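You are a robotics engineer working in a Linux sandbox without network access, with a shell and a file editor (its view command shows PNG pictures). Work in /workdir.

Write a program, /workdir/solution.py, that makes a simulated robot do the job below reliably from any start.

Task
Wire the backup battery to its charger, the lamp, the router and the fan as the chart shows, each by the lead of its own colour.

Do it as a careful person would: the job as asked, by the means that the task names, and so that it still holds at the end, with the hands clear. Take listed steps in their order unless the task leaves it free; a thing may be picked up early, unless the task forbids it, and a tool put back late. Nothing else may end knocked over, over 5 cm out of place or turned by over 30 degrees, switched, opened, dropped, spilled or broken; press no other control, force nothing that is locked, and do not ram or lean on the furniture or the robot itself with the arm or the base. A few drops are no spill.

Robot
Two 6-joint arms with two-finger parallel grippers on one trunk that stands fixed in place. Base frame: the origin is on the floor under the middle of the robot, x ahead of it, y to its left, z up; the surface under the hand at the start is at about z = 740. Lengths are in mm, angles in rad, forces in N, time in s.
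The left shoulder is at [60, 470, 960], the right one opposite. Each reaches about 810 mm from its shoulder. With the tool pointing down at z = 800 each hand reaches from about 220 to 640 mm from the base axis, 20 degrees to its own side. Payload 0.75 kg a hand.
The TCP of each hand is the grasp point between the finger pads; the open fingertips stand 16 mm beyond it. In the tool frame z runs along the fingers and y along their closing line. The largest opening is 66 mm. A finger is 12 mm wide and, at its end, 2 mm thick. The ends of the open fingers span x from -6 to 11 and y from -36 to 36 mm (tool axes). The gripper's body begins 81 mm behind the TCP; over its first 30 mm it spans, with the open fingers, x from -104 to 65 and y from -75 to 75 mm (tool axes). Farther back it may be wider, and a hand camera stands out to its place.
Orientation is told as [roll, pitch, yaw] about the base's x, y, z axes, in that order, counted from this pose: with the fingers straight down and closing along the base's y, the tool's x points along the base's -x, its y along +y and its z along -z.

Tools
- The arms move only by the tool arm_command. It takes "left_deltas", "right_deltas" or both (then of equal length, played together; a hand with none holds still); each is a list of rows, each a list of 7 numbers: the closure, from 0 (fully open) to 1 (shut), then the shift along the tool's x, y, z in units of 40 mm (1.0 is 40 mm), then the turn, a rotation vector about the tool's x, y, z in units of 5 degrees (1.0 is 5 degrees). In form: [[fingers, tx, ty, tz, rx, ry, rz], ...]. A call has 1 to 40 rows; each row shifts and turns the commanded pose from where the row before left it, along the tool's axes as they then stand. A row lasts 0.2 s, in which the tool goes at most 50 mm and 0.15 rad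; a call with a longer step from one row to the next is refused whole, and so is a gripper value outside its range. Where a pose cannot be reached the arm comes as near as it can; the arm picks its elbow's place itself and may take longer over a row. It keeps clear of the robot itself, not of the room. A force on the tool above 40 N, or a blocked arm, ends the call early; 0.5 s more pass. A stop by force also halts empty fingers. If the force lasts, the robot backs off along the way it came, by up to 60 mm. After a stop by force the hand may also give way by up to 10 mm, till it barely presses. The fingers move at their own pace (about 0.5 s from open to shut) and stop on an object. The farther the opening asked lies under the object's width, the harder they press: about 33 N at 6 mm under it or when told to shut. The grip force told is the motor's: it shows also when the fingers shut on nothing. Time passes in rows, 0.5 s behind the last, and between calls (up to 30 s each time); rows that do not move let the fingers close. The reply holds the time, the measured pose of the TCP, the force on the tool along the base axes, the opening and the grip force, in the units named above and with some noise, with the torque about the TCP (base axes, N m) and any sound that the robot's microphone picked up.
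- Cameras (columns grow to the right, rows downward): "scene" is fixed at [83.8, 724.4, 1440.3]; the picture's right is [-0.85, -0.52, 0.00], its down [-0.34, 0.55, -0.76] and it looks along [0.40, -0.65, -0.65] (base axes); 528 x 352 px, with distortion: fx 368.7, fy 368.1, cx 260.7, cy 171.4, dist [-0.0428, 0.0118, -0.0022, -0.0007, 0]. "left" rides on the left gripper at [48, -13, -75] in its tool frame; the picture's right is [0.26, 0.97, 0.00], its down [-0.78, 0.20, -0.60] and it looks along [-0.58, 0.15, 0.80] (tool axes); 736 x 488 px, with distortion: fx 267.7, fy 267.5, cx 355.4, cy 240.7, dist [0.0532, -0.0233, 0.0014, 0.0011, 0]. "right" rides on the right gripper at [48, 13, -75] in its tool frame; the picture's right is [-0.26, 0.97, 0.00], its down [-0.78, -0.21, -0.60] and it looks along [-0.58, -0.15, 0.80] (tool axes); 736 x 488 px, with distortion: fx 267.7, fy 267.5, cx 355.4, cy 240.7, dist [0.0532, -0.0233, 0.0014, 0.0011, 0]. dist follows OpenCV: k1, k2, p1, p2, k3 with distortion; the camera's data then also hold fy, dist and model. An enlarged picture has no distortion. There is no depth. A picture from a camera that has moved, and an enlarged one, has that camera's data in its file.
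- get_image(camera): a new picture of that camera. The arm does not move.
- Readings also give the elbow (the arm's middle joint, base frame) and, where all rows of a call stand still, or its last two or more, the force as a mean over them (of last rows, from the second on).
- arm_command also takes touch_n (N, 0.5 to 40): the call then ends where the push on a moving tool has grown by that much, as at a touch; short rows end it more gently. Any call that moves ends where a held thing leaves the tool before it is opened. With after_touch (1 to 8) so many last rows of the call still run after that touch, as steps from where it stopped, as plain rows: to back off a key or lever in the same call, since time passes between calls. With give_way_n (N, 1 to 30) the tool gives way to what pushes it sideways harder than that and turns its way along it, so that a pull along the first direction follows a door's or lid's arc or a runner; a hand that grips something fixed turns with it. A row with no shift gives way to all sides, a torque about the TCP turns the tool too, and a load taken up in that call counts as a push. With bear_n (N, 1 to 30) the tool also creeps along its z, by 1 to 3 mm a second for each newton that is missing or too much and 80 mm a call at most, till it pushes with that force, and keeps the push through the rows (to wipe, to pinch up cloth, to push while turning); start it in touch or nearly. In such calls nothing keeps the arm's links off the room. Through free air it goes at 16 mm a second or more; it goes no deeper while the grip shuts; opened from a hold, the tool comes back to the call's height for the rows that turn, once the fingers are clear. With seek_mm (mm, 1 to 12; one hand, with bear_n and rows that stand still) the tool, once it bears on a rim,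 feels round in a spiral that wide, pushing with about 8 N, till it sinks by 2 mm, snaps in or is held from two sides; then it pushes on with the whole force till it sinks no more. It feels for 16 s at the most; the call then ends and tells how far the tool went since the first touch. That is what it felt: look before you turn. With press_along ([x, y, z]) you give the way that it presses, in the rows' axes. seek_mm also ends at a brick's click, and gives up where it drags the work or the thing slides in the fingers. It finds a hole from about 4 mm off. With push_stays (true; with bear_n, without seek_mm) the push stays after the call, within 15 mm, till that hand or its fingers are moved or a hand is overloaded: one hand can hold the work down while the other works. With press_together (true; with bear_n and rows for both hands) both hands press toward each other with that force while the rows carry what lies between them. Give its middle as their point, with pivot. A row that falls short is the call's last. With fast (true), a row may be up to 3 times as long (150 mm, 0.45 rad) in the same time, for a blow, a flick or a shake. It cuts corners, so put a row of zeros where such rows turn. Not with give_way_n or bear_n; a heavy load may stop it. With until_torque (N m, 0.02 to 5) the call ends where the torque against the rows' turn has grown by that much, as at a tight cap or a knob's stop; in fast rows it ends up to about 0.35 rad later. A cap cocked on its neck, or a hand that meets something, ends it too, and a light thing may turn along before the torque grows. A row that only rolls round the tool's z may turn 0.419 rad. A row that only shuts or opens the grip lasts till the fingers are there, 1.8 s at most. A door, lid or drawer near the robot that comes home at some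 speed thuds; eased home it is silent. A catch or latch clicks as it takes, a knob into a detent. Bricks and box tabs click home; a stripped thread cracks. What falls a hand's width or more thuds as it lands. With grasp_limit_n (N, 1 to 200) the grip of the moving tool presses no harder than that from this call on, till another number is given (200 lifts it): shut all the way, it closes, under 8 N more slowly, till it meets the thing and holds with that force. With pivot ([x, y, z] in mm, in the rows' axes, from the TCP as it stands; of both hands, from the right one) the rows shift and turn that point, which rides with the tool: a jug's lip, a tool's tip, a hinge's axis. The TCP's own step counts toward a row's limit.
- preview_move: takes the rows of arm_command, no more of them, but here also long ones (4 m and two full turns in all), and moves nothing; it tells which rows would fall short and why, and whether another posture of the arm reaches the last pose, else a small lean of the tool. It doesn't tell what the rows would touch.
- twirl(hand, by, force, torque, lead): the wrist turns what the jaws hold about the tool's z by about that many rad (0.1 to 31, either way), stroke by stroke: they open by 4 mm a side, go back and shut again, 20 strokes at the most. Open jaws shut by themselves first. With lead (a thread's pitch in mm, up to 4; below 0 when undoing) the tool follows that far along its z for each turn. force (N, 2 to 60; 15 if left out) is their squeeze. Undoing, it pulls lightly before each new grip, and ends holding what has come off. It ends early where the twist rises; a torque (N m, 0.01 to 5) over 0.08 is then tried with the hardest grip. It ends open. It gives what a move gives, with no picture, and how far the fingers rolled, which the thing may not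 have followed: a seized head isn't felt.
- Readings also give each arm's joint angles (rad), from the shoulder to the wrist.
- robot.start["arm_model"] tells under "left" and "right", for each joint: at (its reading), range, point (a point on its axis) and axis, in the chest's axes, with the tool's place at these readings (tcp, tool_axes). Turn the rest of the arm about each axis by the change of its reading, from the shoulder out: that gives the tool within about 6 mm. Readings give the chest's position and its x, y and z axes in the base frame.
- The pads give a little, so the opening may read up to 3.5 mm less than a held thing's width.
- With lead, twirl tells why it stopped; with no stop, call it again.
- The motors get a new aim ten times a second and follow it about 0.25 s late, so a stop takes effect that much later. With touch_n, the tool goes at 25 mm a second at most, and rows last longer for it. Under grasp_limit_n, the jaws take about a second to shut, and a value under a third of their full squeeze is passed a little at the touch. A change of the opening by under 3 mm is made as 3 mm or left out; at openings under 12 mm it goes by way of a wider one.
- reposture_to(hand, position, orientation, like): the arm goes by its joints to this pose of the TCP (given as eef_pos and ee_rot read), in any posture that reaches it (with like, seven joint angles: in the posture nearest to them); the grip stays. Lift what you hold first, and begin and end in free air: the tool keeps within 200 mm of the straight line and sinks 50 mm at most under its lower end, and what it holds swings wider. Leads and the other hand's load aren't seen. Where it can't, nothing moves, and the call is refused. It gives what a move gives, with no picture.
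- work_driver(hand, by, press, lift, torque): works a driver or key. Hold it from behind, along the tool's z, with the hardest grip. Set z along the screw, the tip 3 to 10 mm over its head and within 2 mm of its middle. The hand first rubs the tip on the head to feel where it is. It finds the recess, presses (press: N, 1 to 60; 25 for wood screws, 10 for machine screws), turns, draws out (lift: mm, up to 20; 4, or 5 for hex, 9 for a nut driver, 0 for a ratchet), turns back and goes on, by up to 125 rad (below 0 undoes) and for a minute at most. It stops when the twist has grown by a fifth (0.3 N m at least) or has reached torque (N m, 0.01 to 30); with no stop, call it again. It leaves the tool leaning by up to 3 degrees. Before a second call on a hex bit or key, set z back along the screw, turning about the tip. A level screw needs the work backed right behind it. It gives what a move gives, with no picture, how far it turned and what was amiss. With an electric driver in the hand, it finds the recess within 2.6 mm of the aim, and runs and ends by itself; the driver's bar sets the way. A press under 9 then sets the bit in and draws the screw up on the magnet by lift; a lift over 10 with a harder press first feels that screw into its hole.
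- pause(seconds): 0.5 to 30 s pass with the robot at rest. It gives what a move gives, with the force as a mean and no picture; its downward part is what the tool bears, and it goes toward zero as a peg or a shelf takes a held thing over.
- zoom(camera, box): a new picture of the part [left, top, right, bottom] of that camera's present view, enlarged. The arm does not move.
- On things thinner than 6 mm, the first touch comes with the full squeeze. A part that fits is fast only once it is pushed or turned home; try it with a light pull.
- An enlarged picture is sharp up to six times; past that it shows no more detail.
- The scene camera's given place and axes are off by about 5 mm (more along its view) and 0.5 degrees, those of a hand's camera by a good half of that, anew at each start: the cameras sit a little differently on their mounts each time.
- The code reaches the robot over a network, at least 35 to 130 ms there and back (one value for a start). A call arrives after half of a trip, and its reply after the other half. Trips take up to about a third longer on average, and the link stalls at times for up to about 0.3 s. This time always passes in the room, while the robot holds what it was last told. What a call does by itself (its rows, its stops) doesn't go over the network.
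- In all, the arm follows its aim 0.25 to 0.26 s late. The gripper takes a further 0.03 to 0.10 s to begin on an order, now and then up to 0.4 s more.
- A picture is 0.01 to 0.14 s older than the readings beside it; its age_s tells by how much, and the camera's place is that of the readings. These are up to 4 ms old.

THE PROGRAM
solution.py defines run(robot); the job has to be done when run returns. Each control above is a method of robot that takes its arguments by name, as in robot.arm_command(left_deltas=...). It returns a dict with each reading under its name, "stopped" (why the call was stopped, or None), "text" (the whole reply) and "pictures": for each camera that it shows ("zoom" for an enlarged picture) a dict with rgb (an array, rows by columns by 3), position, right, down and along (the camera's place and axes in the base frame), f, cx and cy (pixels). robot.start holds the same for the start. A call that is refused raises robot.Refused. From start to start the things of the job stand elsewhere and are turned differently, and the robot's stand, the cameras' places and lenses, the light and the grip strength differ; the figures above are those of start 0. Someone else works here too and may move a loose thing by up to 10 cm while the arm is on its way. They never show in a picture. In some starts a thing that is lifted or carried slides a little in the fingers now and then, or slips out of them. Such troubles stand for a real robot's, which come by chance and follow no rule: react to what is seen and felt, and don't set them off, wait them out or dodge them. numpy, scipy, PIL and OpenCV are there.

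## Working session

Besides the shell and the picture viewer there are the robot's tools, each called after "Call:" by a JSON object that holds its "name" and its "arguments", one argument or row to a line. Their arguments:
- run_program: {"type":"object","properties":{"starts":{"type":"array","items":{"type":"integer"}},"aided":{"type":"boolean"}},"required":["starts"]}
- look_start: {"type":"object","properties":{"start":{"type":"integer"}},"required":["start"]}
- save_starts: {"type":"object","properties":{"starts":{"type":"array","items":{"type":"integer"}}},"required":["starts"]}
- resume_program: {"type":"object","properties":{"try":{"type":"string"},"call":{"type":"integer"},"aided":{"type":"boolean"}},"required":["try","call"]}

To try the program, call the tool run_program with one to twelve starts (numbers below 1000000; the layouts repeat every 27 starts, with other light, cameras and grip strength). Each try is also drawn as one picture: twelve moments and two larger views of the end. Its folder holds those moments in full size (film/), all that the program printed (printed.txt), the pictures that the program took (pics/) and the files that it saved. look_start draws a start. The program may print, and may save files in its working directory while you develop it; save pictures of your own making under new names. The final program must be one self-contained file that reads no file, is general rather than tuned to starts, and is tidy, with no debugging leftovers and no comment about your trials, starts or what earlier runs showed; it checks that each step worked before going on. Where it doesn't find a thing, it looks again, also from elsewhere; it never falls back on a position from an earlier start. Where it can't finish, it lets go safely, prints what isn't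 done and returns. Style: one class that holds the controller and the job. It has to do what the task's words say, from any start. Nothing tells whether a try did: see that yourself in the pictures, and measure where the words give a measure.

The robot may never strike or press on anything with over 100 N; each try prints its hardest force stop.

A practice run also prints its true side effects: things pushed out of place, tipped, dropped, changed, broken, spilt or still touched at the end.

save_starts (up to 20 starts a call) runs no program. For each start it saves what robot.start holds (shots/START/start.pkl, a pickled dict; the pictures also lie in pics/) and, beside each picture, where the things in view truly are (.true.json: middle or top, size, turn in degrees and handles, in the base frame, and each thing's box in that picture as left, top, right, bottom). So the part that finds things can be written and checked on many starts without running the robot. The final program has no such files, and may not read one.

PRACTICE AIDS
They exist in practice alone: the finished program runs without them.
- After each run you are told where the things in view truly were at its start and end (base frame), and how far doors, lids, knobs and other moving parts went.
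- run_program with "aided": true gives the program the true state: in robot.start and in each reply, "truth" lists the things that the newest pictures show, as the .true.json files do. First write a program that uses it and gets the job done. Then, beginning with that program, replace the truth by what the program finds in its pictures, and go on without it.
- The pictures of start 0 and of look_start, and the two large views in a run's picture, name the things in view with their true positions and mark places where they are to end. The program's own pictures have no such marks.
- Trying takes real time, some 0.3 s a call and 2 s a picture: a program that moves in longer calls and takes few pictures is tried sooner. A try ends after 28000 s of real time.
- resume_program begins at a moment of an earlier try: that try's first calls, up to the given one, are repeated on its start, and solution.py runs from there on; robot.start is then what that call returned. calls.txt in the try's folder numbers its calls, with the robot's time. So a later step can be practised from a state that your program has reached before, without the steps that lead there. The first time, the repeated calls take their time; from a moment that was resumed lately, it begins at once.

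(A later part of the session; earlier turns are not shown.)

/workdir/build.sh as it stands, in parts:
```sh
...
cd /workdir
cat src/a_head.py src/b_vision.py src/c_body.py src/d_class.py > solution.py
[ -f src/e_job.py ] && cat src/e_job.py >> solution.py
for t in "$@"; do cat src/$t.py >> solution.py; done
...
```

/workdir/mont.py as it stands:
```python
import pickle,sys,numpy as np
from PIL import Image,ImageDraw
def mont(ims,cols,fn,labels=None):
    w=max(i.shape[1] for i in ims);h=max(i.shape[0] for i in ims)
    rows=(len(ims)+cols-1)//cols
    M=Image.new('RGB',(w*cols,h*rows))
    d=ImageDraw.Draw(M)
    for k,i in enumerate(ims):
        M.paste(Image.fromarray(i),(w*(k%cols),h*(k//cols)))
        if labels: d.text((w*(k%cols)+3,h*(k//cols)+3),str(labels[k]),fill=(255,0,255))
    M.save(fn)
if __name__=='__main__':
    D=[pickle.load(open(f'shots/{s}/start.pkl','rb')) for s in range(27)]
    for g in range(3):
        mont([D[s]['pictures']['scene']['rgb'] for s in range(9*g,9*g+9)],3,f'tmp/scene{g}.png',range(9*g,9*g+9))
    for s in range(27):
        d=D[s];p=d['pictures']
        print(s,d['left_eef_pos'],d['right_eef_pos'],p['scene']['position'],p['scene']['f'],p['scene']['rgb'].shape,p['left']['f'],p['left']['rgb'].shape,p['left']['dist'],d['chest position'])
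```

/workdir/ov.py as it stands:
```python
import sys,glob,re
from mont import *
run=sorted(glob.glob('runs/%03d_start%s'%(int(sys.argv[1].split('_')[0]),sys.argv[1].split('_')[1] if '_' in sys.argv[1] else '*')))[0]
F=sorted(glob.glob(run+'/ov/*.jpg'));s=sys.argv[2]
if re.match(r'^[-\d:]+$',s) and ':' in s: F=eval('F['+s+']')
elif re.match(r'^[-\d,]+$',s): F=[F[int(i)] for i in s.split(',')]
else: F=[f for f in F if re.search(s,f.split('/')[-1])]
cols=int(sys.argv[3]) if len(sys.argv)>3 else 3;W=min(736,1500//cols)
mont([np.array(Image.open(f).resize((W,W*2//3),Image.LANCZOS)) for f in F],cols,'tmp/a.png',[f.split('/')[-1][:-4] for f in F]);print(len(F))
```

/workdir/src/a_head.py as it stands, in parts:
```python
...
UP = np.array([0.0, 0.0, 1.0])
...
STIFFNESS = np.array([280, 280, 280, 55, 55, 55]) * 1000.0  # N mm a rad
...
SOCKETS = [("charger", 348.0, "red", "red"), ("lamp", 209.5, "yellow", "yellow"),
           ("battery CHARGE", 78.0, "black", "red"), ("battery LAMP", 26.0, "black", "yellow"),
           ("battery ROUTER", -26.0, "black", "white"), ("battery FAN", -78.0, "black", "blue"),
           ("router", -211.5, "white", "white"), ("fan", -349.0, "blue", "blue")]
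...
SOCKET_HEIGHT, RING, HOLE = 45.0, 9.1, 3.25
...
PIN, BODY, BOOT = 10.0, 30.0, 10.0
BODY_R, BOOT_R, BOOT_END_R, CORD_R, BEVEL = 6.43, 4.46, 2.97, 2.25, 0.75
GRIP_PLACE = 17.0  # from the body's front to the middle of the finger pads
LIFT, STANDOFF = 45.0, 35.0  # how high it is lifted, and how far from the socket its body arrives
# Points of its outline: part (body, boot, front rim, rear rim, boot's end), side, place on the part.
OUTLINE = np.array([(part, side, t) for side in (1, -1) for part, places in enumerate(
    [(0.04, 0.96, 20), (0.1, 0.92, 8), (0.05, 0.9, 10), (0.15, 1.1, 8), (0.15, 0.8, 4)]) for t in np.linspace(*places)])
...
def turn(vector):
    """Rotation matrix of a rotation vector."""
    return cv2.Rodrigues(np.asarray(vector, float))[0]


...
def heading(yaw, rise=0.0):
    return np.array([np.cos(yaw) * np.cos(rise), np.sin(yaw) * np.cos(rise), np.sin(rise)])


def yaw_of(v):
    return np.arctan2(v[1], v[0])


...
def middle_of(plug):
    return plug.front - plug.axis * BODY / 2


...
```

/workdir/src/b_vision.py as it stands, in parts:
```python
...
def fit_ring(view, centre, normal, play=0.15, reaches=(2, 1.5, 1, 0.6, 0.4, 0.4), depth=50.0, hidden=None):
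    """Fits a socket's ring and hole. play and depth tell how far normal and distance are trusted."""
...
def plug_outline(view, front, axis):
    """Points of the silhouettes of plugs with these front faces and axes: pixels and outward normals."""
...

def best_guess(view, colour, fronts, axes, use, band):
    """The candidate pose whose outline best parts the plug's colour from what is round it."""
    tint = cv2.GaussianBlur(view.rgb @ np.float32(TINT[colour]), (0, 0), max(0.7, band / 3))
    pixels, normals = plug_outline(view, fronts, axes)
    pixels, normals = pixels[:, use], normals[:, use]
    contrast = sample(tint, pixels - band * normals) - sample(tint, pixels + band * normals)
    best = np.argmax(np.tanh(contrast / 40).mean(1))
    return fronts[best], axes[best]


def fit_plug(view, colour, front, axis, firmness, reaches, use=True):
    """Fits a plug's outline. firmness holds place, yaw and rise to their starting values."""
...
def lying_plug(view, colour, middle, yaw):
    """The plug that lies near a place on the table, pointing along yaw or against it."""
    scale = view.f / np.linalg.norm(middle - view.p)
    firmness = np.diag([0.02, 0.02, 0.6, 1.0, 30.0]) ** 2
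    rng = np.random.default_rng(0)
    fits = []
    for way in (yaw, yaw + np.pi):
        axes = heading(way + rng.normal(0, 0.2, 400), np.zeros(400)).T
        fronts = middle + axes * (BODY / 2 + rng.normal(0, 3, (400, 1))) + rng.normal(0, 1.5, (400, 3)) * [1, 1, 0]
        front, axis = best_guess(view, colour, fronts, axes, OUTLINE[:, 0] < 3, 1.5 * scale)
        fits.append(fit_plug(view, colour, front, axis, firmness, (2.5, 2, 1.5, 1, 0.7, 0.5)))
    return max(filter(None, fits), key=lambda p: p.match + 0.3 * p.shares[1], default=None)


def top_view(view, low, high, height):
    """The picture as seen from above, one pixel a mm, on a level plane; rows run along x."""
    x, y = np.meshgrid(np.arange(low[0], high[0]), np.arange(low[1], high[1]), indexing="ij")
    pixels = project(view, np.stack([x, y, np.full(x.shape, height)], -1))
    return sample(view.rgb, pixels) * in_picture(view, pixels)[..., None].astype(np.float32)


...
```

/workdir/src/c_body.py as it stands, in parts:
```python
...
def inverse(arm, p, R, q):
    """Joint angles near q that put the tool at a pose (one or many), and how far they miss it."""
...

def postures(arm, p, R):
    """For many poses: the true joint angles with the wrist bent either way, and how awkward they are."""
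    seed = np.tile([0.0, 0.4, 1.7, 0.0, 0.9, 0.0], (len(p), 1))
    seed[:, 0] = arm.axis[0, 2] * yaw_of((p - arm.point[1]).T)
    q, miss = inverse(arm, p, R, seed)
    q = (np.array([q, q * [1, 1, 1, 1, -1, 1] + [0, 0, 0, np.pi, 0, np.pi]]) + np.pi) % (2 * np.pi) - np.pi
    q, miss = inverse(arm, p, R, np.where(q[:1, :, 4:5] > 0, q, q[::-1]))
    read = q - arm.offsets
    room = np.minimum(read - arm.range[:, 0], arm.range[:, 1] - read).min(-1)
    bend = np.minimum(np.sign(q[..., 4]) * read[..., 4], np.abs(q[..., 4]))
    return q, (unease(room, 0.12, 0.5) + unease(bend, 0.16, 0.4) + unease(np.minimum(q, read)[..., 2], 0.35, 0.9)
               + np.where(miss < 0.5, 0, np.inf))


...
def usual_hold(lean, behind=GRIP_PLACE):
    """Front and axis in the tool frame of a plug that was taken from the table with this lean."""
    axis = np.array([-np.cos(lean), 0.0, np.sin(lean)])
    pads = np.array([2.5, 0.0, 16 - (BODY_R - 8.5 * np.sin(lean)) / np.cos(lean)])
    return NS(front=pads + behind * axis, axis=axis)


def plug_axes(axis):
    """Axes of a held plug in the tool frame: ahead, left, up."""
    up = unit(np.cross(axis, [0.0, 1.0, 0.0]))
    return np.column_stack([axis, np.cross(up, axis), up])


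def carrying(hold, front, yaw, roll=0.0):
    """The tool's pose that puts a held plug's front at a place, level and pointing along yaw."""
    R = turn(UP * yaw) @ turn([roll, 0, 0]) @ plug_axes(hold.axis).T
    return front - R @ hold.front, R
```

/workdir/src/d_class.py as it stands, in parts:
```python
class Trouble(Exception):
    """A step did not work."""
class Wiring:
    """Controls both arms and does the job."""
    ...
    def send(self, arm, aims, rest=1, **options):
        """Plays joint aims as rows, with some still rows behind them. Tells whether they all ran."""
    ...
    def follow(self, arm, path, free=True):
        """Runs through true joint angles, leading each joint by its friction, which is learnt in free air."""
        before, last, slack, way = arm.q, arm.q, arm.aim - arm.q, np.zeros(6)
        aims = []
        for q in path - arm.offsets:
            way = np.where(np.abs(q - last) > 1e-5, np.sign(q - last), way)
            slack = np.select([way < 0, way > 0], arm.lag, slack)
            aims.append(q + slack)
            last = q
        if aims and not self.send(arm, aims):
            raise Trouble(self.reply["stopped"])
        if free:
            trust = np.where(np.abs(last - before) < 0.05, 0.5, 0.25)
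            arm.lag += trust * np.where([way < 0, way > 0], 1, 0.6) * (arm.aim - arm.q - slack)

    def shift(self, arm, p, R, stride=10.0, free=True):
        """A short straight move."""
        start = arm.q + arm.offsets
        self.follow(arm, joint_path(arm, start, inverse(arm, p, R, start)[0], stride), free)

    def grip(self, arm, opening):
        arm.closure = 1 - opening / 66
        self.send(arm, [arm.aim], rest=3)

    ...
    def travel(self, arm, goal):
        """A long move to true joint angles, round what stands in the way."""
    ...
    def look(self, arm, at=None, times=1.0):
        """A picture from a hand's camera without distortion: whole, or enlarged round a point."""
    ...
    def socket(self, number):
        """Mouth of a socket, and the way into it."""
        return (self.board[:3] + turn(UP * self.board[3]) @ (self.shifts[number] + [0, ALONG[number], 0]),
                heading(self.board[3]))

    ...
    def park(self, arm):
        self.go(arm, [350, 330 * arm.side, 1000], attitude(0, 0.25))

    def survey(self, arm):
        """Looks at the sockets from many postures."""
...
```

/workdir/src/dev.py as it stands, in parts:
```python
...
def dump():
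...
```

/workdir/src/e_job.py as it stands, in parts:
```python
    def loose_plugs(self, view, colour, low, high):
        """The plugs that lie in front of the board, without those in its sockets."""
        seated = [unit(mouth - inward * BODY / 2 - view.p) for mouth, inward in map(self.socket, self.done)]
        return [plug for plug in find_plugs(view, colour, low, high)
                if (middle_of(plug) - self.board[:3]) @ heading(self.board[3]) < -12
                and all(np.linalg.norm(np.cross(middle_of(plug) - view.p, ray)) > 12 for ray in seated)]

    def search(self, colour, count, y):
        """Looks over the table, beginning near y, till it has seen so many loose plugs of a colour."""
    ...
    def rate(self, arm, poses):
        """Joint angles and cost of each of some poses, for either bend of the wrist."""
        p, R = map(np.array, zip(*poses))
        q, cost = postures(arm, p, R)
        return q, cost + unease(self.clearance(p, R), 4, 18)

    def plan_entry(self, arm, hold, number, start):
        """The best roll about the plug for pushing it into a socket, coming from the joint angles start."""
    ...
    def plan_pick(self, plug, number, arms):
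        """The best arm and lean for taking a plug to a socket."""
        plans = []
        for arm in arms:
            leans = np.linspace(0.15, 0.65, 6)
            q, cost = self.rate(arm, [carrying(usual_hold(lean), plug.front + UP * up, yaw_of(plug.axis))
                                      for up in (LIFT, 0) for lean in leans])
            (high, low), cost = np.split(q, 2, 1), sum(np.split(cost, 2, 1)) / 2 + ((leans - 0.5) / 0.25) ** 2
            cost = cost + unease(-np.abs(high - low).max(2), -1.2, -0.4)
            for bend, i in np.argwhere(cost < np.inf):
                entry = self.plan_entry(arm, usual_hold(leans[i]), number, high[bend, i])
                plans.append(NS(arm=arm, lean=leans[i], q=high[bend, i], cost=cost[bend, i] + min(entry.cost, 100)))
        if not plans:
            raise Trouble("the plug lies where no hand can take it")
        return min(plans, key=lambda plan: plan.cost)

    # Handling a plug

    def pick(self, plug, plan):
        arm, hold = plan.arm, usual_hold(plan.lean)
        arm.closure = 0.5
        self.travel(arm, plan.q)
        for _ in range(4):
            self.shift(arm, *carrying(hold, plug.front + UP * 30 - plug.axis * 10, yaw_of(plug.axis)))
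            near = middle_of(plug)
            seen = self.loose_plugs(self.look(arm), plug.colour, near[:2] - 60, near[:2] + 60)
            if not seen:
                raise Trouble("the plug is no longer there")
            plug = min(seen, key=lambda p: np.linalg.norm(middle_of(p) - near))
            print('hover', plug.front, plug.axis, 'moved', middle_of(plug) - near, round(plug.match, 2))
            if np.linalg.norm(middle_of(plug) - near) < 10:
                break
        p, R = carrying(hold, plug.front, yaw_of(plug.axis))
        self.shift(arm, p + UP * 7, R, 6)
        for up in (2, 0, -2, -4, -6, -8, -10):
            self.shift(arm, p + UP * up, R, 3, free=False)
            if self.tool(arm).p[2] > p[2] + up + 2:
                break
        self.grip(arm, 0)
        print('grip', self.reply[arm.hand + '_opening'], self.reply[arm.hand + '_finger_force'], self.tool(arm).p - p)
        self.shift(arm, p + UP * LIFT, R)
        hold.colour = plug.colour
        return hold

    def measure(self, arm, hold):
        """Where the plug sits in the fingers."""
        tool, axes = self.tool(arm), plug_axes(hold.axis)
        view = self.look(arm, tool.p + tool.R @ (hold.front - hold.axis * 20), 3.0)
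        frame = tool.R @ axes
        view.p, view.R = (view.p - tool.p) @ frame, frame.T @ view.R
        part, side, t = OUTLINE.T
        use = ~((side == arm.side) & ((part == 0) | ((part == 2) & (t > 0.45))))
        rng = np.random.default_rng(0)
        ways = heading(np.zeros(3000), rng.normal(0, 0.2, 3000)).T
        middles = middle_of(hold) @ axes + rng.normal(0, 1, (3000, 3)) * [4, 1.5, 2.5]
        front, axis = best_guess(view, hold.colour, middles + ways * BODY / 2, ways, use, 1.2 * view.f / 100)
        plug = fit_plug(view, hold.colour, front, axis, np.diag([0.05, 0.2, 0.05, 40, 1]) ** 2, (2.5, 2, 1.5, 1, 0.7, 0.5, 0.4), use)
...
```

View /workdir/tmp/a.png

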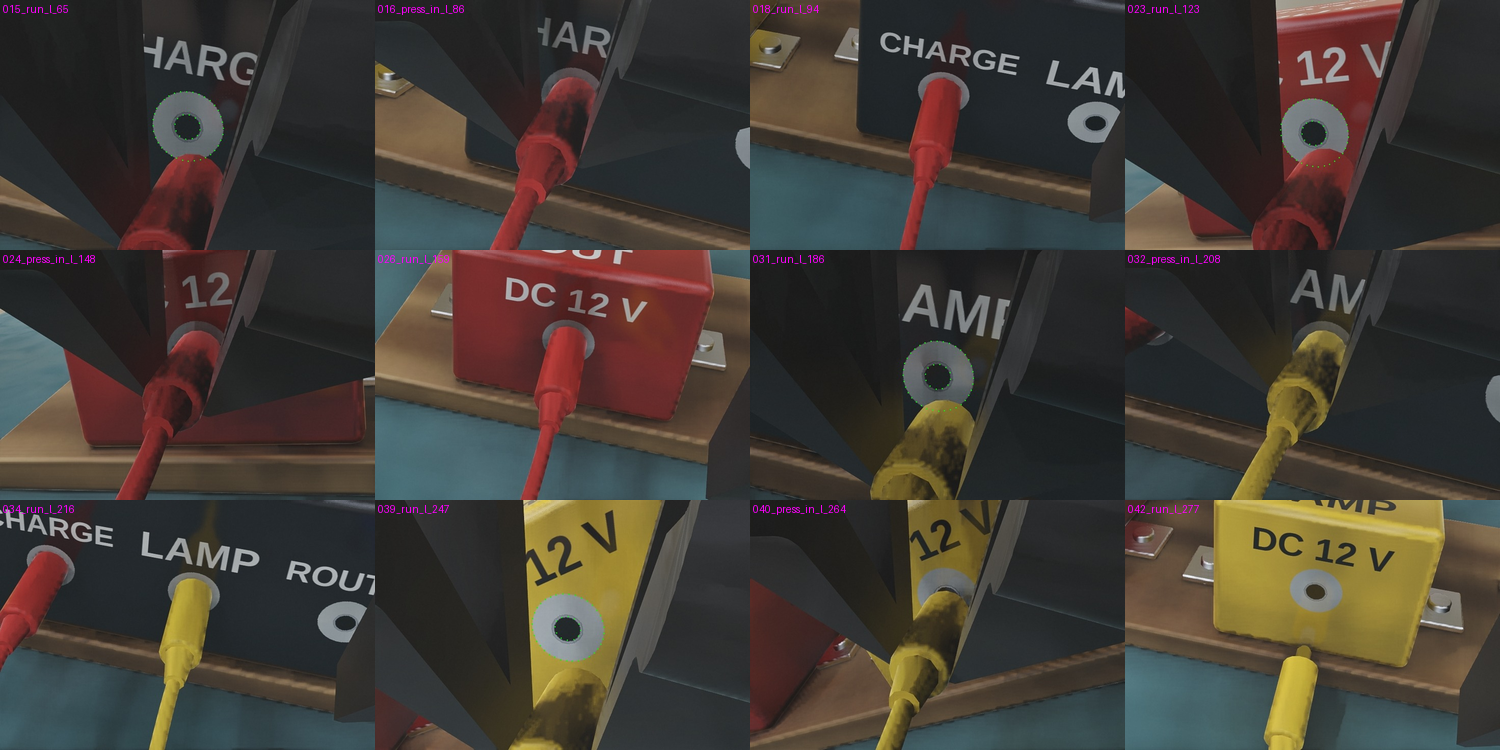

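```bash
cd /workdir && python - <<'E'
s=open('src/e_job.py').read()
s=s[:s.index('    # Handling a plug')]
s=s.replace('''                plans.append(NS(arm=arm, lean=leans[i], q=high[bend, i], cost=cost[bend, i] + min(entry.cost, 100)))''','''                plans.append(NS(arm=arm, lean=leans[i], q=high[bend, i], cost=cost[bend, i] + min(entry.cost, 100)))''')
s+='''    # Handling a plug

    def holds(self, arm):
        return arm.closure == 1 and 10 < self.reply[arm.hand + "_opening"] < 13.5

    def hover(self, arm, hold, plug):
        """Stands just over a plug and finds it anew from there."""
        for _ in range(4):
            self.shift(arm, *carrying(hold, plug.front + UP * 30 - plug.axis * 10, yaw_of(plug.axis)))
            near = middle_of(plug)
            seen = self.loose_plugs(self.look(arm), plug.colour, near[:2] - 60, near[:2] + 60)
            fresh = min(seen, key=lambda p: np.linalg.norm(middle_of(p) - near), default=None)
            if fresh is None or fresh.axis @ plug.axis < 0.9:
                break
            plug = fresh
            log('hover', plug.front, plug.axis, 'moved', middle_of(plug) - near, round(plug.match, 2))
            if np.linalg.norm(middle_of(plug) - near) < 10:
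                return plug
        raise Trouble("the plug is not where it was seen")

    def pick(self, plug, plan):
        """Takes a plug from the table and tells how it sits in the fingers."""
        arm, hold = self.use(plan.arm), usual_hold(plan.lean)
        arm.closure = 0.55
        self.travel(arm, plan.q)
        plug = self.hover(arm, hold, plug)
        p, R = carrying(hold, plug.front, yaw_of(plug.axis))
        self.shift(arm, p + UP * 6, R, 5)
        for up in np.arange(1, -10, -1.5):
            self.shift(arm, p + UP * up, R, 3, free=False)
            if self.tool(arm).p[2] > p[2] + up + 1.5 and up < 0:
                break
        self.relax(arm)
        self.grip(arm, 0)
        log('grip', self.reply[arm.hand + '_opening'], self.reply[arm.hand + '_finger_force'], up, self.tool(arm).p - p)
        if not self.holds(arm):
            raise Trouble("the fingers did not close on the plug alone")
        self.shift(arm, p + UP * LIFT, R)
        return self.measure(arm, NS(colour=plug.colour, **vars(hold)))

    def measure(self, arm, hold):
        """Finds the plug between the fingers."""
        if not self.holds(arm):
            raise Trouble("the plug slipped out of the fingers")
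        tool, axes = self.tool(arm), plug_axes(hold.axis)
        view = self.look(arm, tool.p + tool.R @ (hold.front - hold.axis * 20), 3.0)
        view.p, view.R = (view.p - tool.p) @ tool.R @ axes, (tool.R @ axes).T @ view.R
        plug = held_plug(view, hold.colour, hold.front @ axes, arm.side)
        log('held', axes @ plug.front, axes @ plug.axis, 'change', plug.front - hold.front @ axes, plug.axis, round(plug.match, 2), np.array(plug.shares))
        if plug is None or plug.match < 0.55:
            raise Trouble("the plug cannot be made out in the fingers")
        return NS(colour=hold.colour, front=axes @ plug.front, axis=axes @ plug.axis)

    def sight_socket(self, arm, hold, number, roll):
        """Measures a socket's mouth through the gap between the fingers."""
        mouth, inward = self.socket(number)
        p, R = carrying(hold, mouth - inward * 38, self.board[3], roll)
        self.shift(arm, p - R[:, 1] * 9 * arm.side, R, 8)
        ring = fit_ring(self.look(arm, mouth, 4), mouth, inward, 0.01, (3, 2, 1.5, 1, 0.6, 0.4, 0.4), 1.0)
        log('ring', ring.centre - mouth, ring.normal, round(ring.rim, 2), round(ring.hole, 2), 'at', self.tool(arm).p - p + R[:, 1] * 9 * arm.side, (arm.lag * 1000).round().ravel())
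        if ring is None or ring.rim < 0.5 or np.linalg.norm(ring.centre - mouth) > 6:
            raise Trouble("the socket cannot be made out")
        return ring.centre

    def press_in(self, arm, hold, mouth, roll):
        """Feeds the plug along the socket's axis, pushing harder once the pin is in. Tells whether it went home."""
        yaw, ahead = self.board[3], heading(0)
        axes = turn(UP * yaw)

        def joints(place):
            return inverse(arm, *carrying(hold, mouth + axes @ place, yaw, roll), arm.q + arm.offsets)[0] - arm.offsets

        def front():
            tool = self.tool(arm)
            return (tool.p + tool.R @ hold.front - mouth) @ axes

        self.shift(arm, *carrying(hold, mouth - axes[:, 0] * 28, yaw, roll), 3)
        way = np.tanh((joints(0 * ahead) - joints(-20 * ahead)) / 0.006)
        slack = arm.lag.mean(0) + way * (arm.lag[1] - arm.lag[0]) / 2
        bias, push, snapped = np.zeros(3), 0.0, False
        log('   ', front())
        for _ in range(45):
            place = front()
            step = 3.0 if place[0] < -PIN - 8 else 1.0 if place[0] < -PIN - 1 and np.hypot(*place[1:]) > 0.6 else 2.0
            goal = ahead * (place[0] + step)
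            aim = joints(goal + bias) + slack + push * axes[:, 0] @ self.tool(arm).J[:3] / STIFFNESS
            ran = self.send(arm, eased(arm.aim, aim))
            miss = goal - front()
            log('   ', front(), 'push %.1f' % push, bias, np.array(self.reply[arm.hand + '_wrist_force']))
            if snapped or not ran or not self.holds(arm):
                break
            snapped = "heard: snap" in self.reply["text"]
            touching = goal[0] > -PIN - 2
            bias += 0.4 * np.clip(miss, -1.2, 1.2) * [not touching, 1, 1] * (np.linalg.norm(miss) < 2.5 or goal[0] > -20)
            push = max(0.0, push + 1.2 * miss[0] * touching)
            if push > np.interp(front()[0], (-PIN + 1.5, -PIN + 5), (7, 30)) or touching and np.hypot(*miss[1:]) > 4:
                break
        home = snapped or "heard: snap" in self.reply["text"]
        self.relax(arm)
        return home

    def relax(self, arm):
        """Takes all push out of the joints."""
        self.send(arm, eased(arm.aim, arm.q + arm.lag.mean(0)))

    def seat(self, arm, hold, number):
        """Carries a held plug to a socket, pushes it home and lets go of it."""
        for aside, up in ((0, 0), (0, 0), (0, 0.9), (0, -0.9), (0.8, 0), (-0.8, 0)):
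            entry = self.plan_entry(arm, hold, number, arm.q + arm.offsets)
            log('entry', round(entry.cost, 1), round(entry.roll, 1), entry.q)
            if entry.cost == np.inf:
                raise Trouble("the socket cannot be reached with this grip")
            self.travel(arm, entry.q)
            hold = self.measure(arm, hold)
            mouth = self.sight_socket(arm, hold, number, entry.roll)
            if self.press_in(arm, hold, mouth + [0, aside, up], entry.roll):
                self.done.add(number)
                return self.let_go(arm)
            self.look(arm, mouth, 3)
            tool = self.tool(arm)
            self.shift(arm, tool.p - heading(self.board[3]) * 25, tool.R, 5, free=False)
        raise Trouble("the plug does not go in")

    def let_go(self, arm):
        """Opens the fingers a little and draws them away."""
        self.relax(arm)
        self.grip(arm, 28)
        tool = self.tool(arm)
        self.shift(arm, tool.p - tool.R[:, 2] * 40, tool.R)

    def lay_down(self, arm, number):
        """Lays a held plug on the table before a socket, where either hand can take it afresh."""
        mouth, inward = self.socket(number)
        places = [mouth - inward * back + [0, aside * arm.side, BODY_R - SOCKET_HEIGHT]
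                  for back in (80, 130, 180) for aside in range(-120, 161, 40)]
        poses = [carrying(usual_hold(0.3), place, self.board[3]) for place in places]
        q, cost = self.rate(arm, [(p + UP * LIFT, R) for p, R in poses])
        cost = cost + self.rate(arm, poses)[1] + np.linalg.norm(places - mouth, axis=1) / 30
        bend, best = np.unravel_index(cost.argmin(), cost.shape)
        self.travel(arm, q[bend, best])
        self.shift(arm, poses[best][0] + UP * 3, poses[best][1], 6, free=False)

    # The job

    def wire(self, colour):
        """Plugs in whichever ends of a lead are loose."""
        ends = [k for k, socket in enumerate(SOCKETS) if socket[3] == colour]
        for attempt in range(5):
            empty = [k for k in ends if k not in self.done]
            if not empty:
                return
            arm = None
            try:
                plugs = self.search(colour, len(empty), np.mean([self.socket(k)[0][1] for k in empty]))
                if not plugs:
                    raise Trouble("no loose plug is to be seen")
                plug, number = self.choose(plugs, empty)
                plan = self.plan_pick(plug, number, self.arms)
                arm = plan.arm
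                log('==', number, colour, arm.hand, 't', self.reply['t'], plug.front, plug.axis, round(plan.lean, 2), round(plan.cost, 1), plan.q)
                self.seat(arm, self.pick(plug, plan), number)
            except Trouble as trouble:
                print(f"The {colour} lead: {trouble}.")
                if arm:
                    if self.holds(arm):
                        self.lay_down(arm, number)
                    self.let_go(arm)

    def choose(self, plugs, empty):
        """A plug and its socket, so that the lead neither crosses itself nor drags its other end far."""
        def distance(plug, number):
            return np.linalg.norm(plug.front - self.socket(number)[0])

        if len(plugs) == 1:
            return plugs[0], min(empty, key=lambda k: distance(plugs[0], k))
        plugs = sorted(plugs, key=lambda plug: -plug.front[1])
        first = int(distance(plugs[0], empty[1]) < distance(plugs[1], empty[0]))
        return plugs[first], empty[first]

    def work(self):
        for arm in self.arms:
            self.park(arm)
        for arm in self.arms[::-1]:
            self.survey(self.use(arm))
            log(len(self.sightings), round(self.fit.cost), self.board, np.degrees(arm.offsets), arm.mount)
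        for colour in ("red", "yellow", "white", "blue"):
            self.wire(colour)
        for arm in self.arms:
            self.park(arm)
        log('DONE', sorted(self.done))


def run(robot):
    Wiring(robot).work()
'''
open('src/e_job.py','w').write(s)

s=open('src/b_vision.py').read()
s=s.replace('''def best_guess(view, colour, fronts, axes, use, band):
    """The candidate pose whose outline best parts the plug's colour from what is round it."""''','''def best_guesses(view, colour, fronts, axes, use, band):
    """Candidate poses in the order of how well their outlines part the plug's colour from what is round it."""''')
s=s.replace('''    best = np.argmax(np.tanh(contrast / 40).mean(1))
    return fronts[best], axes[best]''','''    return [(fronts[i], axes[i]) for i in np.argsort(-np.tanh(contrast / 40).mean(1))]''')
s=s.replace('''front, axis = best_guess(view, colour, fronts, axes, OUTLINE[:, 0] < 3, 1.5 * scale)''','''front, axis = best_guesses(view, colour, fronts, axes, OUTLINE[:, 0] < 3, 1.5 * scale)[0]''')
s=s.replace('''def top_view(''','''def held_plug(view, colour, front, near_side):
    """The plug between the fingers, in axes along its expected direction. The nearer finger hides one flank."""
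    part, side, t = OUTLINE.T
    use = (side != near_side) | ((part != 0) & ((part != 2) | (t < 0.45)))
    firmness = np.diag([0.05, 0.2, 0.05, 40, 1]) ** 2
    rng = np.random.default_rng(0)
    guesses = [(front, heading(0))]
    for spread in (1, 3):
        axes = heading(np.zeros(1500), rng.normal(0, 0.08 * spread, 1500)).T
        fronts = front + (axes - heading(0)) * GRIP_PLACE + rng.normal(0, (2 * spread, 1.2, 2), (1500, 3))
        guesses += best_guesses(view, colour, fronts, axes, use, view.f / 120)[:4]
    fits = [fit_plug(view, colour, *guess, firmness, (1.2, 1, 0.8, 0.6, 0.4, 0.4), use) for guess in guesses]
    return max(filter(None, fits), key=lambda plug: plug.match, default=None)


def top_view(''')
open('src/b_vision.py','w').write(s)

s=open('src/c_body.py').read()
s=s.replace('''def postures(''','''def eased(start, goal):
    """Aims that slow down towards the goal, so that no joint is carried past it."""
    shares = (0.45, 0.75, 0.92, 1) if np.abs(goal - start)[:3].max() > 0.012 else (0.65, 1)
    return [start + share * (goal - start) for share in shares]


def postures(''')
open('src/c_body.py','w').write(s)
s=open('src/d_class.py').read()
s=s.replace('''            aims.append(q + slack)
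''','''            aims += [q + slack] if aims else eased(arm.aim, q + slack)
''')
open('src/d_class.py','w').write(s)
s=open('src/a_head.py').read()
s=s.replace("LIFT, STANDOFF = 45.0, 35.0","LIFT, STANDOFF = 45.0, 80.0")
open('src/a_head.py','w').write(s)
s=open('src/dev.py').read()
s+='''log=print
_hp=held_plug
def held_plug(view,*a):
    r=_hp(view,*a);view.hp=a;view.marks=[(plug_outline(view,r.front,r.axis)[0],r.match)];return r
_run=run
def run(robot):
    import io,contextlib
    f=io.StringIO()
    try:
        with contextlib.redirect_stdout(f): _run(robot)
    finally:
        open('log.txt','w').write(f.getvalue());dump()
        print('\\n'.join(l[:110] for l in f.getvalue().split('\\n') if l.startswith(('The','DONE','Not','All')) or ('>>' in l and 'snap' not in l)))
'''
open('src/dev.py','w').write(s)
E
./build.sh dev
```

```text
1002 solution.py
```

Call:
{"name": "run_program", "arguments": {
  "starts": [0,9,17]
}}

```text
start 0: the program crashed; ended at 691 s after 470 calls; force stops 0; side effects: cut white lead b is still touched; picture: runs/015_start0/film.png
truly, at the start (base frame, mm): red lead middle [292.0, 312.0, 742.0]; red plug middle [421.0, 456.0, 746.0], turned -95.0 degrees; red plug middle [393.0, 147.0, 746.0], turned -95.0 degrees; yellow lead middle [353.0, 338.0, 743.0]; yellow plug middle [464.0, 399.0, 746.0], turned -110.0 degrees; yellow plug middle [398.0, 220.0, 746.0], turned -110.0 degrees; white lead middle [362.0, -144.0, 743.0]; white plug middle [417.0, -257.0, 746.0], turned -105.0 degrees; white plug middle [467.0, -74.0, 746.0], turned -105.0 degrees; blue lead middle [345.0, -153.0, 742.0]; blue plug middle [492.0, -279.0, 746.0], turned -77.0 degrees; blue plug middle [425.0, 23.0, 746.0],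 turned -78.0 degrees
truly, at the end (base frame, mm): red lead middle [413.0, 294.0, 755.0]; red plug middle [525.0, 435.0, 782.0], turned -88.0 degrees; red plug middle [533.0, 163.0, 782.0], turned -87.0 degrees; yellow lead middle [449.0, 200.0, 771.0]; yellow plug middle [529.0, 295.0, 782.0], turned -89.0 degrees; yellow plug middle [535.0, 111.0, 782.0], turned -88.0 degrees; white lead middle [430.0, -60.0, 768.0]; white plug middle [542.0, -127.0, 782.0], turned -88.0 degrees; white plug middle [472.0, -30.0, 779.0], turned -145.0 degrees; blue lead middle [345.0, -153.0, 742.0]; blue plug middle [492.0, -279.0, 746.0], turned -77.0 degrees; blue plug middle [425.0, 23.0, 747.0], turned -78.0 degrees; wiring chart middle [825.0, 114.0, 873.0], turned -90.0 degrees
The white lead: the plug does not go in.
Traceback (most recent call last):
  File "solution.py", line 999, in run
    with contextlib.redirect_stdout(f): _run(robot)
                                        ~~~~^^^^^^^
  File "solution.py", line 953, in run
    Wiring(robot).work()
    ~~~~~~~~~~~~~~~~~~^^
  File "solution.py", line 946, in work
    self.wire(colour)
    ~~~~~~~~~^^^^^^^^
  File "solution.py", line 920, in wire
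    self.seat(arm, self.pick(plug, plan), number)
    ~~~~~~~~~^^^^^^^^^^^^^^^^^^^^^^^^^^^^^^^^^^^^
  File "solution.py", line 872, in seat
    self.travel(arm, entry.q)
    ~~~~~~~~~~~^^^^^^^^^^^^^^
  File "solution.py", line 599, in travel
    self.note(self.robot.reposture_to(
              ~~~~~~~~~~~~~~~~~~~~~~~^
Refused: it found no way there; nothing moved

start 9: the program ran to its end; ended at 796 s after 532 calls; force stops 0; side effects: none; picture: runs/015_start9/film.png
truly, at the start (base frame, mm): red lead middle [351.0, -1.0, 742.0]; red plug middle [457.0, 162.0, 746.0], turned -80.0 degrees; red plug middle [481.0, -144.0, 746.0], turned -91.0 degrees; yellow lead middle [358.0, 49.0, 743.0]; yellow plug middle [451.0, 126.0, 746.0], turned -102.0 degrees; yellow plug middle [429.0, -57.0, 746.0], turned -100.0 degrees; white lead middle [387.0, -294.0, 743.0]; white plug middle [445.0, -406.0, 746.0], turned -104.0 degrees; white plug middle [490.0, -221.0, 746.0], turned -104.0 degrees; blue lead middle [330.0, -359.0, 742.0]; blue plug middle [473.0, -490.0, 746.0], turned -79.0 degrees; blue plug middle [415.0, -185.0, 746.0], turned -79.0 degrees
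truly, at the end (base frame, mm): red lead middle [427.0, 106.0, 755.0]; red plug middle [553.0, 235.0, 782.0], turned -94.0 degrees; red plug middle [538.0, -37.0, 782.0], turned -93.0 degrees; yellow lead middle [457.0, 6.0, 767.0]; yellow plug middle [545.0, 95.0, 782.0], turned -94.0 degrees; yellow plug middle [534.0, -89.0, 782.0], turned -93.0 degrees; white lead middle [445.0, -228.0, 768.0]; white plug middle [521.0, -326.0, 782.0], turned -94.0 degrees; white plug middle [531.0, -141.0, 782.0], turned -93.0 degrees; blue lead middle [319.0, -293.0, 742.0]; blue plug middle [432.0, -380.0, 747.0], turned -65.0 degrees; blue plug middle [450.0, -190.0, 746.0], turned -103.0 degrees
The blue lead: the socket cannot be reached with this grip.
The blue lead: the plug cannot be made out in the fingers.
The blue lead: the socket cannot be made out.
The blue lead: the socket cannot be made out.
The blue lead: the socket cannot be made out.
DONE [0, 1, 2, 3, 4, 6]

start 17: the program ran to its end; ended at 628 s after 397 calls; force stops 0; side effects: none; picture: runs/015_start17/film.png
truly, at the start (base frame, mm): red lead middle [349.0, 321.0, 742.0]; red plug middle [479.0, 464.0, 746.0], turned -96.0 degrees; red plug middle [447.0, 155.0, 746.0], turned -96.0 degrees; yellow lead middle [363.0, 324.0, 743.0]; yellow plug middle [456.0, 410.0, 746.0], turned -96.0 degrees; yellow plug middle [435.0, 221.0, 746.0], turned -96.0 degrees; white lead middle [380.0, -144.0, 743.0]; white plug middle [486.0, -212.0, 746.0], turned -74.0 degrees; white plug middle [433.0, -30.0, 746.0], turned -74.0 degrees; blue lead middle [299.0, -79.0, 742.0]; blue plug middle [387.0, -251.0, 746.0], turned -100.0 degrees; blue plug middle [439.0, 54.0, 746.0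], turned -100.0 degrees
truly, at the end (base frame, mm): red lead middle [431.0, 290.0, 754.0]; red plug middle [543.0, 435.0, 782.0], turned -89.0 degrees; red plug middle [549.0, 163.0, 782.0], turned -88.0 degrees; yellow lead middle [465.0, 200.0, 771.0]; yellow plug middle [546.0, 295.0, 782.0], turned -89.0 degrees; yellow plug middle [550.0, 111.0, 782.0], turned -88.0 degrees; white lead middle [471.0, -36.0, 766.0]; white plug middle [556.0, -127.0, 781.0], turned -88.0 degrees; white plug middle [551.0, 59.0, 782.0], turned -89.0 degrees; blue lead middle [435.0, -131.0, 756.0]; blue plug middle [559.0, -265.0, 782.0], turned -88.0 degrees; blue plug middle [553.0, 7.0, 782.0], turned -89.0 degrees
DONE [0, 1, 2, 3, 4, 5, 6, 7]
```

```bash
cd /workdir && awk '/^== 4/{f=1} f' runs/015_start0/log.txt | cut -c1-170 | awk 'NR<=28 || !/^    /' | head -60; echo; awk '/^== (5|7)/{f=1} f' runs/015_start9/log.txt | grep -v '^    ' | cut -c1-150; python ov.py 15_9 -20: 5
```

```text
== 4 white left t 671.8 [479.96 -67.15 747.35] [ 0.44 -0.9  -0.  ] 0.65 2.8 [ 0.85  0.91  1.13  0.34  0.5  -0.51]
hover [476.79 -64.63 750.74] [ 0.44 -0.9   0.  ] moved [-3.17  2.53  3.34] 0.99
grip 11.5 32.4 -0.5 [ 0.11 -0.55  1.89]
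held [-10.04  -0.59  27.16] [-0.8  -0.01  0.6 ] change [ 0.72 -0.59 -2.58] [ 1.   -0.01  0.01] 0.87 [0.95 0.62 1.   0.79 0.83]
entry 0.7 -0.2 [ 0.97  0.69  1.59  2.2  -0.54 -1.31]

== 7 blue right t 461.6 [ 493.03 -489.02  746.24] [ 0.98  0.17 -0.01] 0.65 2.6 [-0.15  0.32  2.32 -1.01 -0.23  0.74]
hover [ 491.37 -486.04  748.58] [0.98 0.19 0.02] moved [-1.6   2.71  1.94] 0.99
grip 11.4 33.6 -3.5 [ 1.78  0.41 -0.76]
held [ 1.1  -2.62 38.17] [-0.29 -0.05  0.96] change [ -1.49  -2.62 -18.09] [ 0.81 -0.05 -0.59] 0.61 [0.6  0.   0.87 0.38 0.  ]
entry inf -0.8 [ 0.38  0.79  2.61 -2.54  1.55  2.46]
The blue lead: the socket cannot be reached with this grip.
== 5 blue right t 499.5 [ 433.43 -183.92  746.64] [ 0.99 -0.15 -0.01] 0.55 0.4 [ 0.89  0.48  1.92 -0.88  0.63  1.74]
hover [ 431.46 -185.34  748.97] [ 0.99 -0.16 -0.02] moved [-1.94 -1.23  2.53] 0.84
grip 11.4 33.1 -3.5 [ 0.84  1.64 -0.94]
held [-11.82   0.98  20.9 ] [-0.86 -0.    0.52] change [-1.01  0.98  1.32] [ 1.   -0.    0.01] 0.49 [0.15 0.6  0.27 0.93 1.  ]
The blue lead: the plug cannot be made out in the fingers.
== 5 blue right t 533.7 [ 466.25 -186.62  747.01] [ 0.99 -0.14 -0.01] 0.55 0.3 [ 0.82  0.53  1.84 -0.84  0.61  1.63]
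hover [ 464.72 -188.09  749.15] [ 0.99 -0.16 -0.  ] moved [-1.49 -1.19  2.05] 0.86
grip 11.7 32.8 -2.0 [ 0.39  1.27 -0.11]
held [-11.95   0.77  22.33] [-0.86  0.    0.51] change [-0.16  0.77  0.17] [1.   0.   0.02] 0.57 [0.35 0.8  1.   0.14 0.83]
entry 0.1 0.0 [ 0.79  0.52  1.88 -0.85  0.53  1.55]
held [-23.31  -1.14  41.95] [-0.52 -0.08  0.85] change [ 19.76  -1.93 -11.1 ] [ 0.88 -0.08 -0.46] 0.92 [1.   0.   1.   0.75 0.  ]
ring [-2.31  0.38  0.17] [ 1.   -0.06  0.  ] 0.51 0.04 at [-0.25 -0.04  0.3 ] [ -5. -42. -12.  -5.  -5.  -5.  -0.  -6.   6.  -0.   2.   3.]
entry 0.7 0.0 [ 0.97  0.62  2.14 -1.93  0.83  2.71]
held [-21.99  -1.05  39.85] [-0.53 -0.08  0.85] change [-2.48 -0.1  -0.03] [ 1. -0.  0.] 0.84 [1.   0.   0.87 0.62 0.  ]
ring [1.98 1.14 0.72] [ 1.   -0.06  0.  ] 0.21 0.04 at [1.23 1.13 1.45] [ -5. -41.  -9. -17.  -2.   2.   1.  -5.   9.  -8.   5.  12.]
The blue lead: the socket cannot be made out.
== 5 blue right t 618.0 [ 468.05 -191.23  747.32] [ 0.97 -0.26 -0.02] 0.55 0.3 [ 0.83  0.55  1.79 -0.81  0.7   1.7 ]
hover [ 466.79 -191.86  749.37] [ 0.96 -0.27 -0.01] moved [-1.23 -0.5   1.9 ] 0.8
grip 11.4 33.3 -3.5 [ 0.88 -0.13 -1.43]
held [-10.92   1.09  19.76] [-0.84 -0.    0.54] change [-2.38  1.09  1.82] [ 1.   -0.   -0.02] 0.6 [0.55 0.3  1.   0.71 0.  ]
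entry 0.2 0.0 [ 0.8   0.52  1.89 -0.94  0.52  1.64]
held [-23.33  -0.68  41.27] [-0.52 -0.06  0.85] change [ 22.03  -1.68 -11.49] [ 0.9  -0.06 -0.44] 0.75 [1.   0.   0.6  0.56 0.  ]
ring [-2.81  0.6  -0.11] [ 1.   -0.06  0.  ] 0.5 0.0 at [-0.74 -0.26 -0.91] [ -5. -42.  -5. -11.  -9.  -1.  -0.  -5.  11.  -0.  -0.  13.]
entry 0.9 0.0 [ 0.98  0.63  2.13 -1.91  0.85  2.71]
held [-24.65  -1.54  42.52] [-0.53 -0.08  0.85] change [ 1.81 -0.75  0.48] [ 1.   -0.02  0.01] 0.84 [1.   0.   0.87 0.62 0.  ]
ring [ 1.15  0.05 -0.07] [ 1.   -0.06 -0.  ] 0.38 0.0 at [-0.49 -0.23  1.18] [ -5. -38.  -6. -18.  -3.   3.   1.  -1.   8.  -9.   4.  16.]
The blue lead: the socket cannot be made out.
== 5 blue right t 707.2 [ 466.76 -192.78  747.2 ] [ 0.97 -0.24 -0.02] 0.55 0.3 [ 0.83  0.54  1.81 -0.82  0.68  1.69]
hover [ 465.35 -193.81  749.26] [ 0.97 -0.26 -0.01] moved [-1.36 -0.85  1.92] 0.86
grip 11.4 33.1 -3.5 [ 0.92  1.78 -1.25]
held [-11.88   0.94  20.14] [-0.84 -0.01  0.54] change [-1.36  0.94  2.  ] [ 1.   -0.01 -0.02] 0.58 [0.45 0.2  1.   0.86 0.  ]
entry 0.1 0.0 [ 0.8   0.52  1.9  -0.94  0.52  1.64]
held [-24.69  -1.17  41.53] [-0.53 -0.08  0.85] change [ 22.3   -1.87 -11.2 ] [ 0.9  -0.07 -0.43] 0.84 [1.   0.   0.8  0.69 0.  ]
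ring [-0.13  0.25 -0.07] [ 1.   -0.06  0.  ] 0.51 0.06 at [-0.78  0.33 -0.98] [ -2. -41.  -5. -14. -11.   3.   3.  -4.   9.  -3.  -2.  16.]
entry 0.8 0.0 [ 0.97  0.62  2.14 -1.92  0.83  2.71]
held [-30.59  -2.57  50.24] [-0.54 -0.07  0.84] change [10.59 -0.59  0.38] [1.   0.   0.01] 0.78 [1.   0.   0.67 0.62 0.  ]
ring [-3.04  0.8  -0.16] [ 1.   -0.06  0.  ] 0.49 0.0 at [-1.34 -1.74 -0.53] [ -1. -38.  -7. -17.  -1.   4.   5.  -1.   7.  -6.   5.  17.]
The blue lead: the socket cannot be made out.
DONE [0, 1, 2, 3, 4, 6]
20
```

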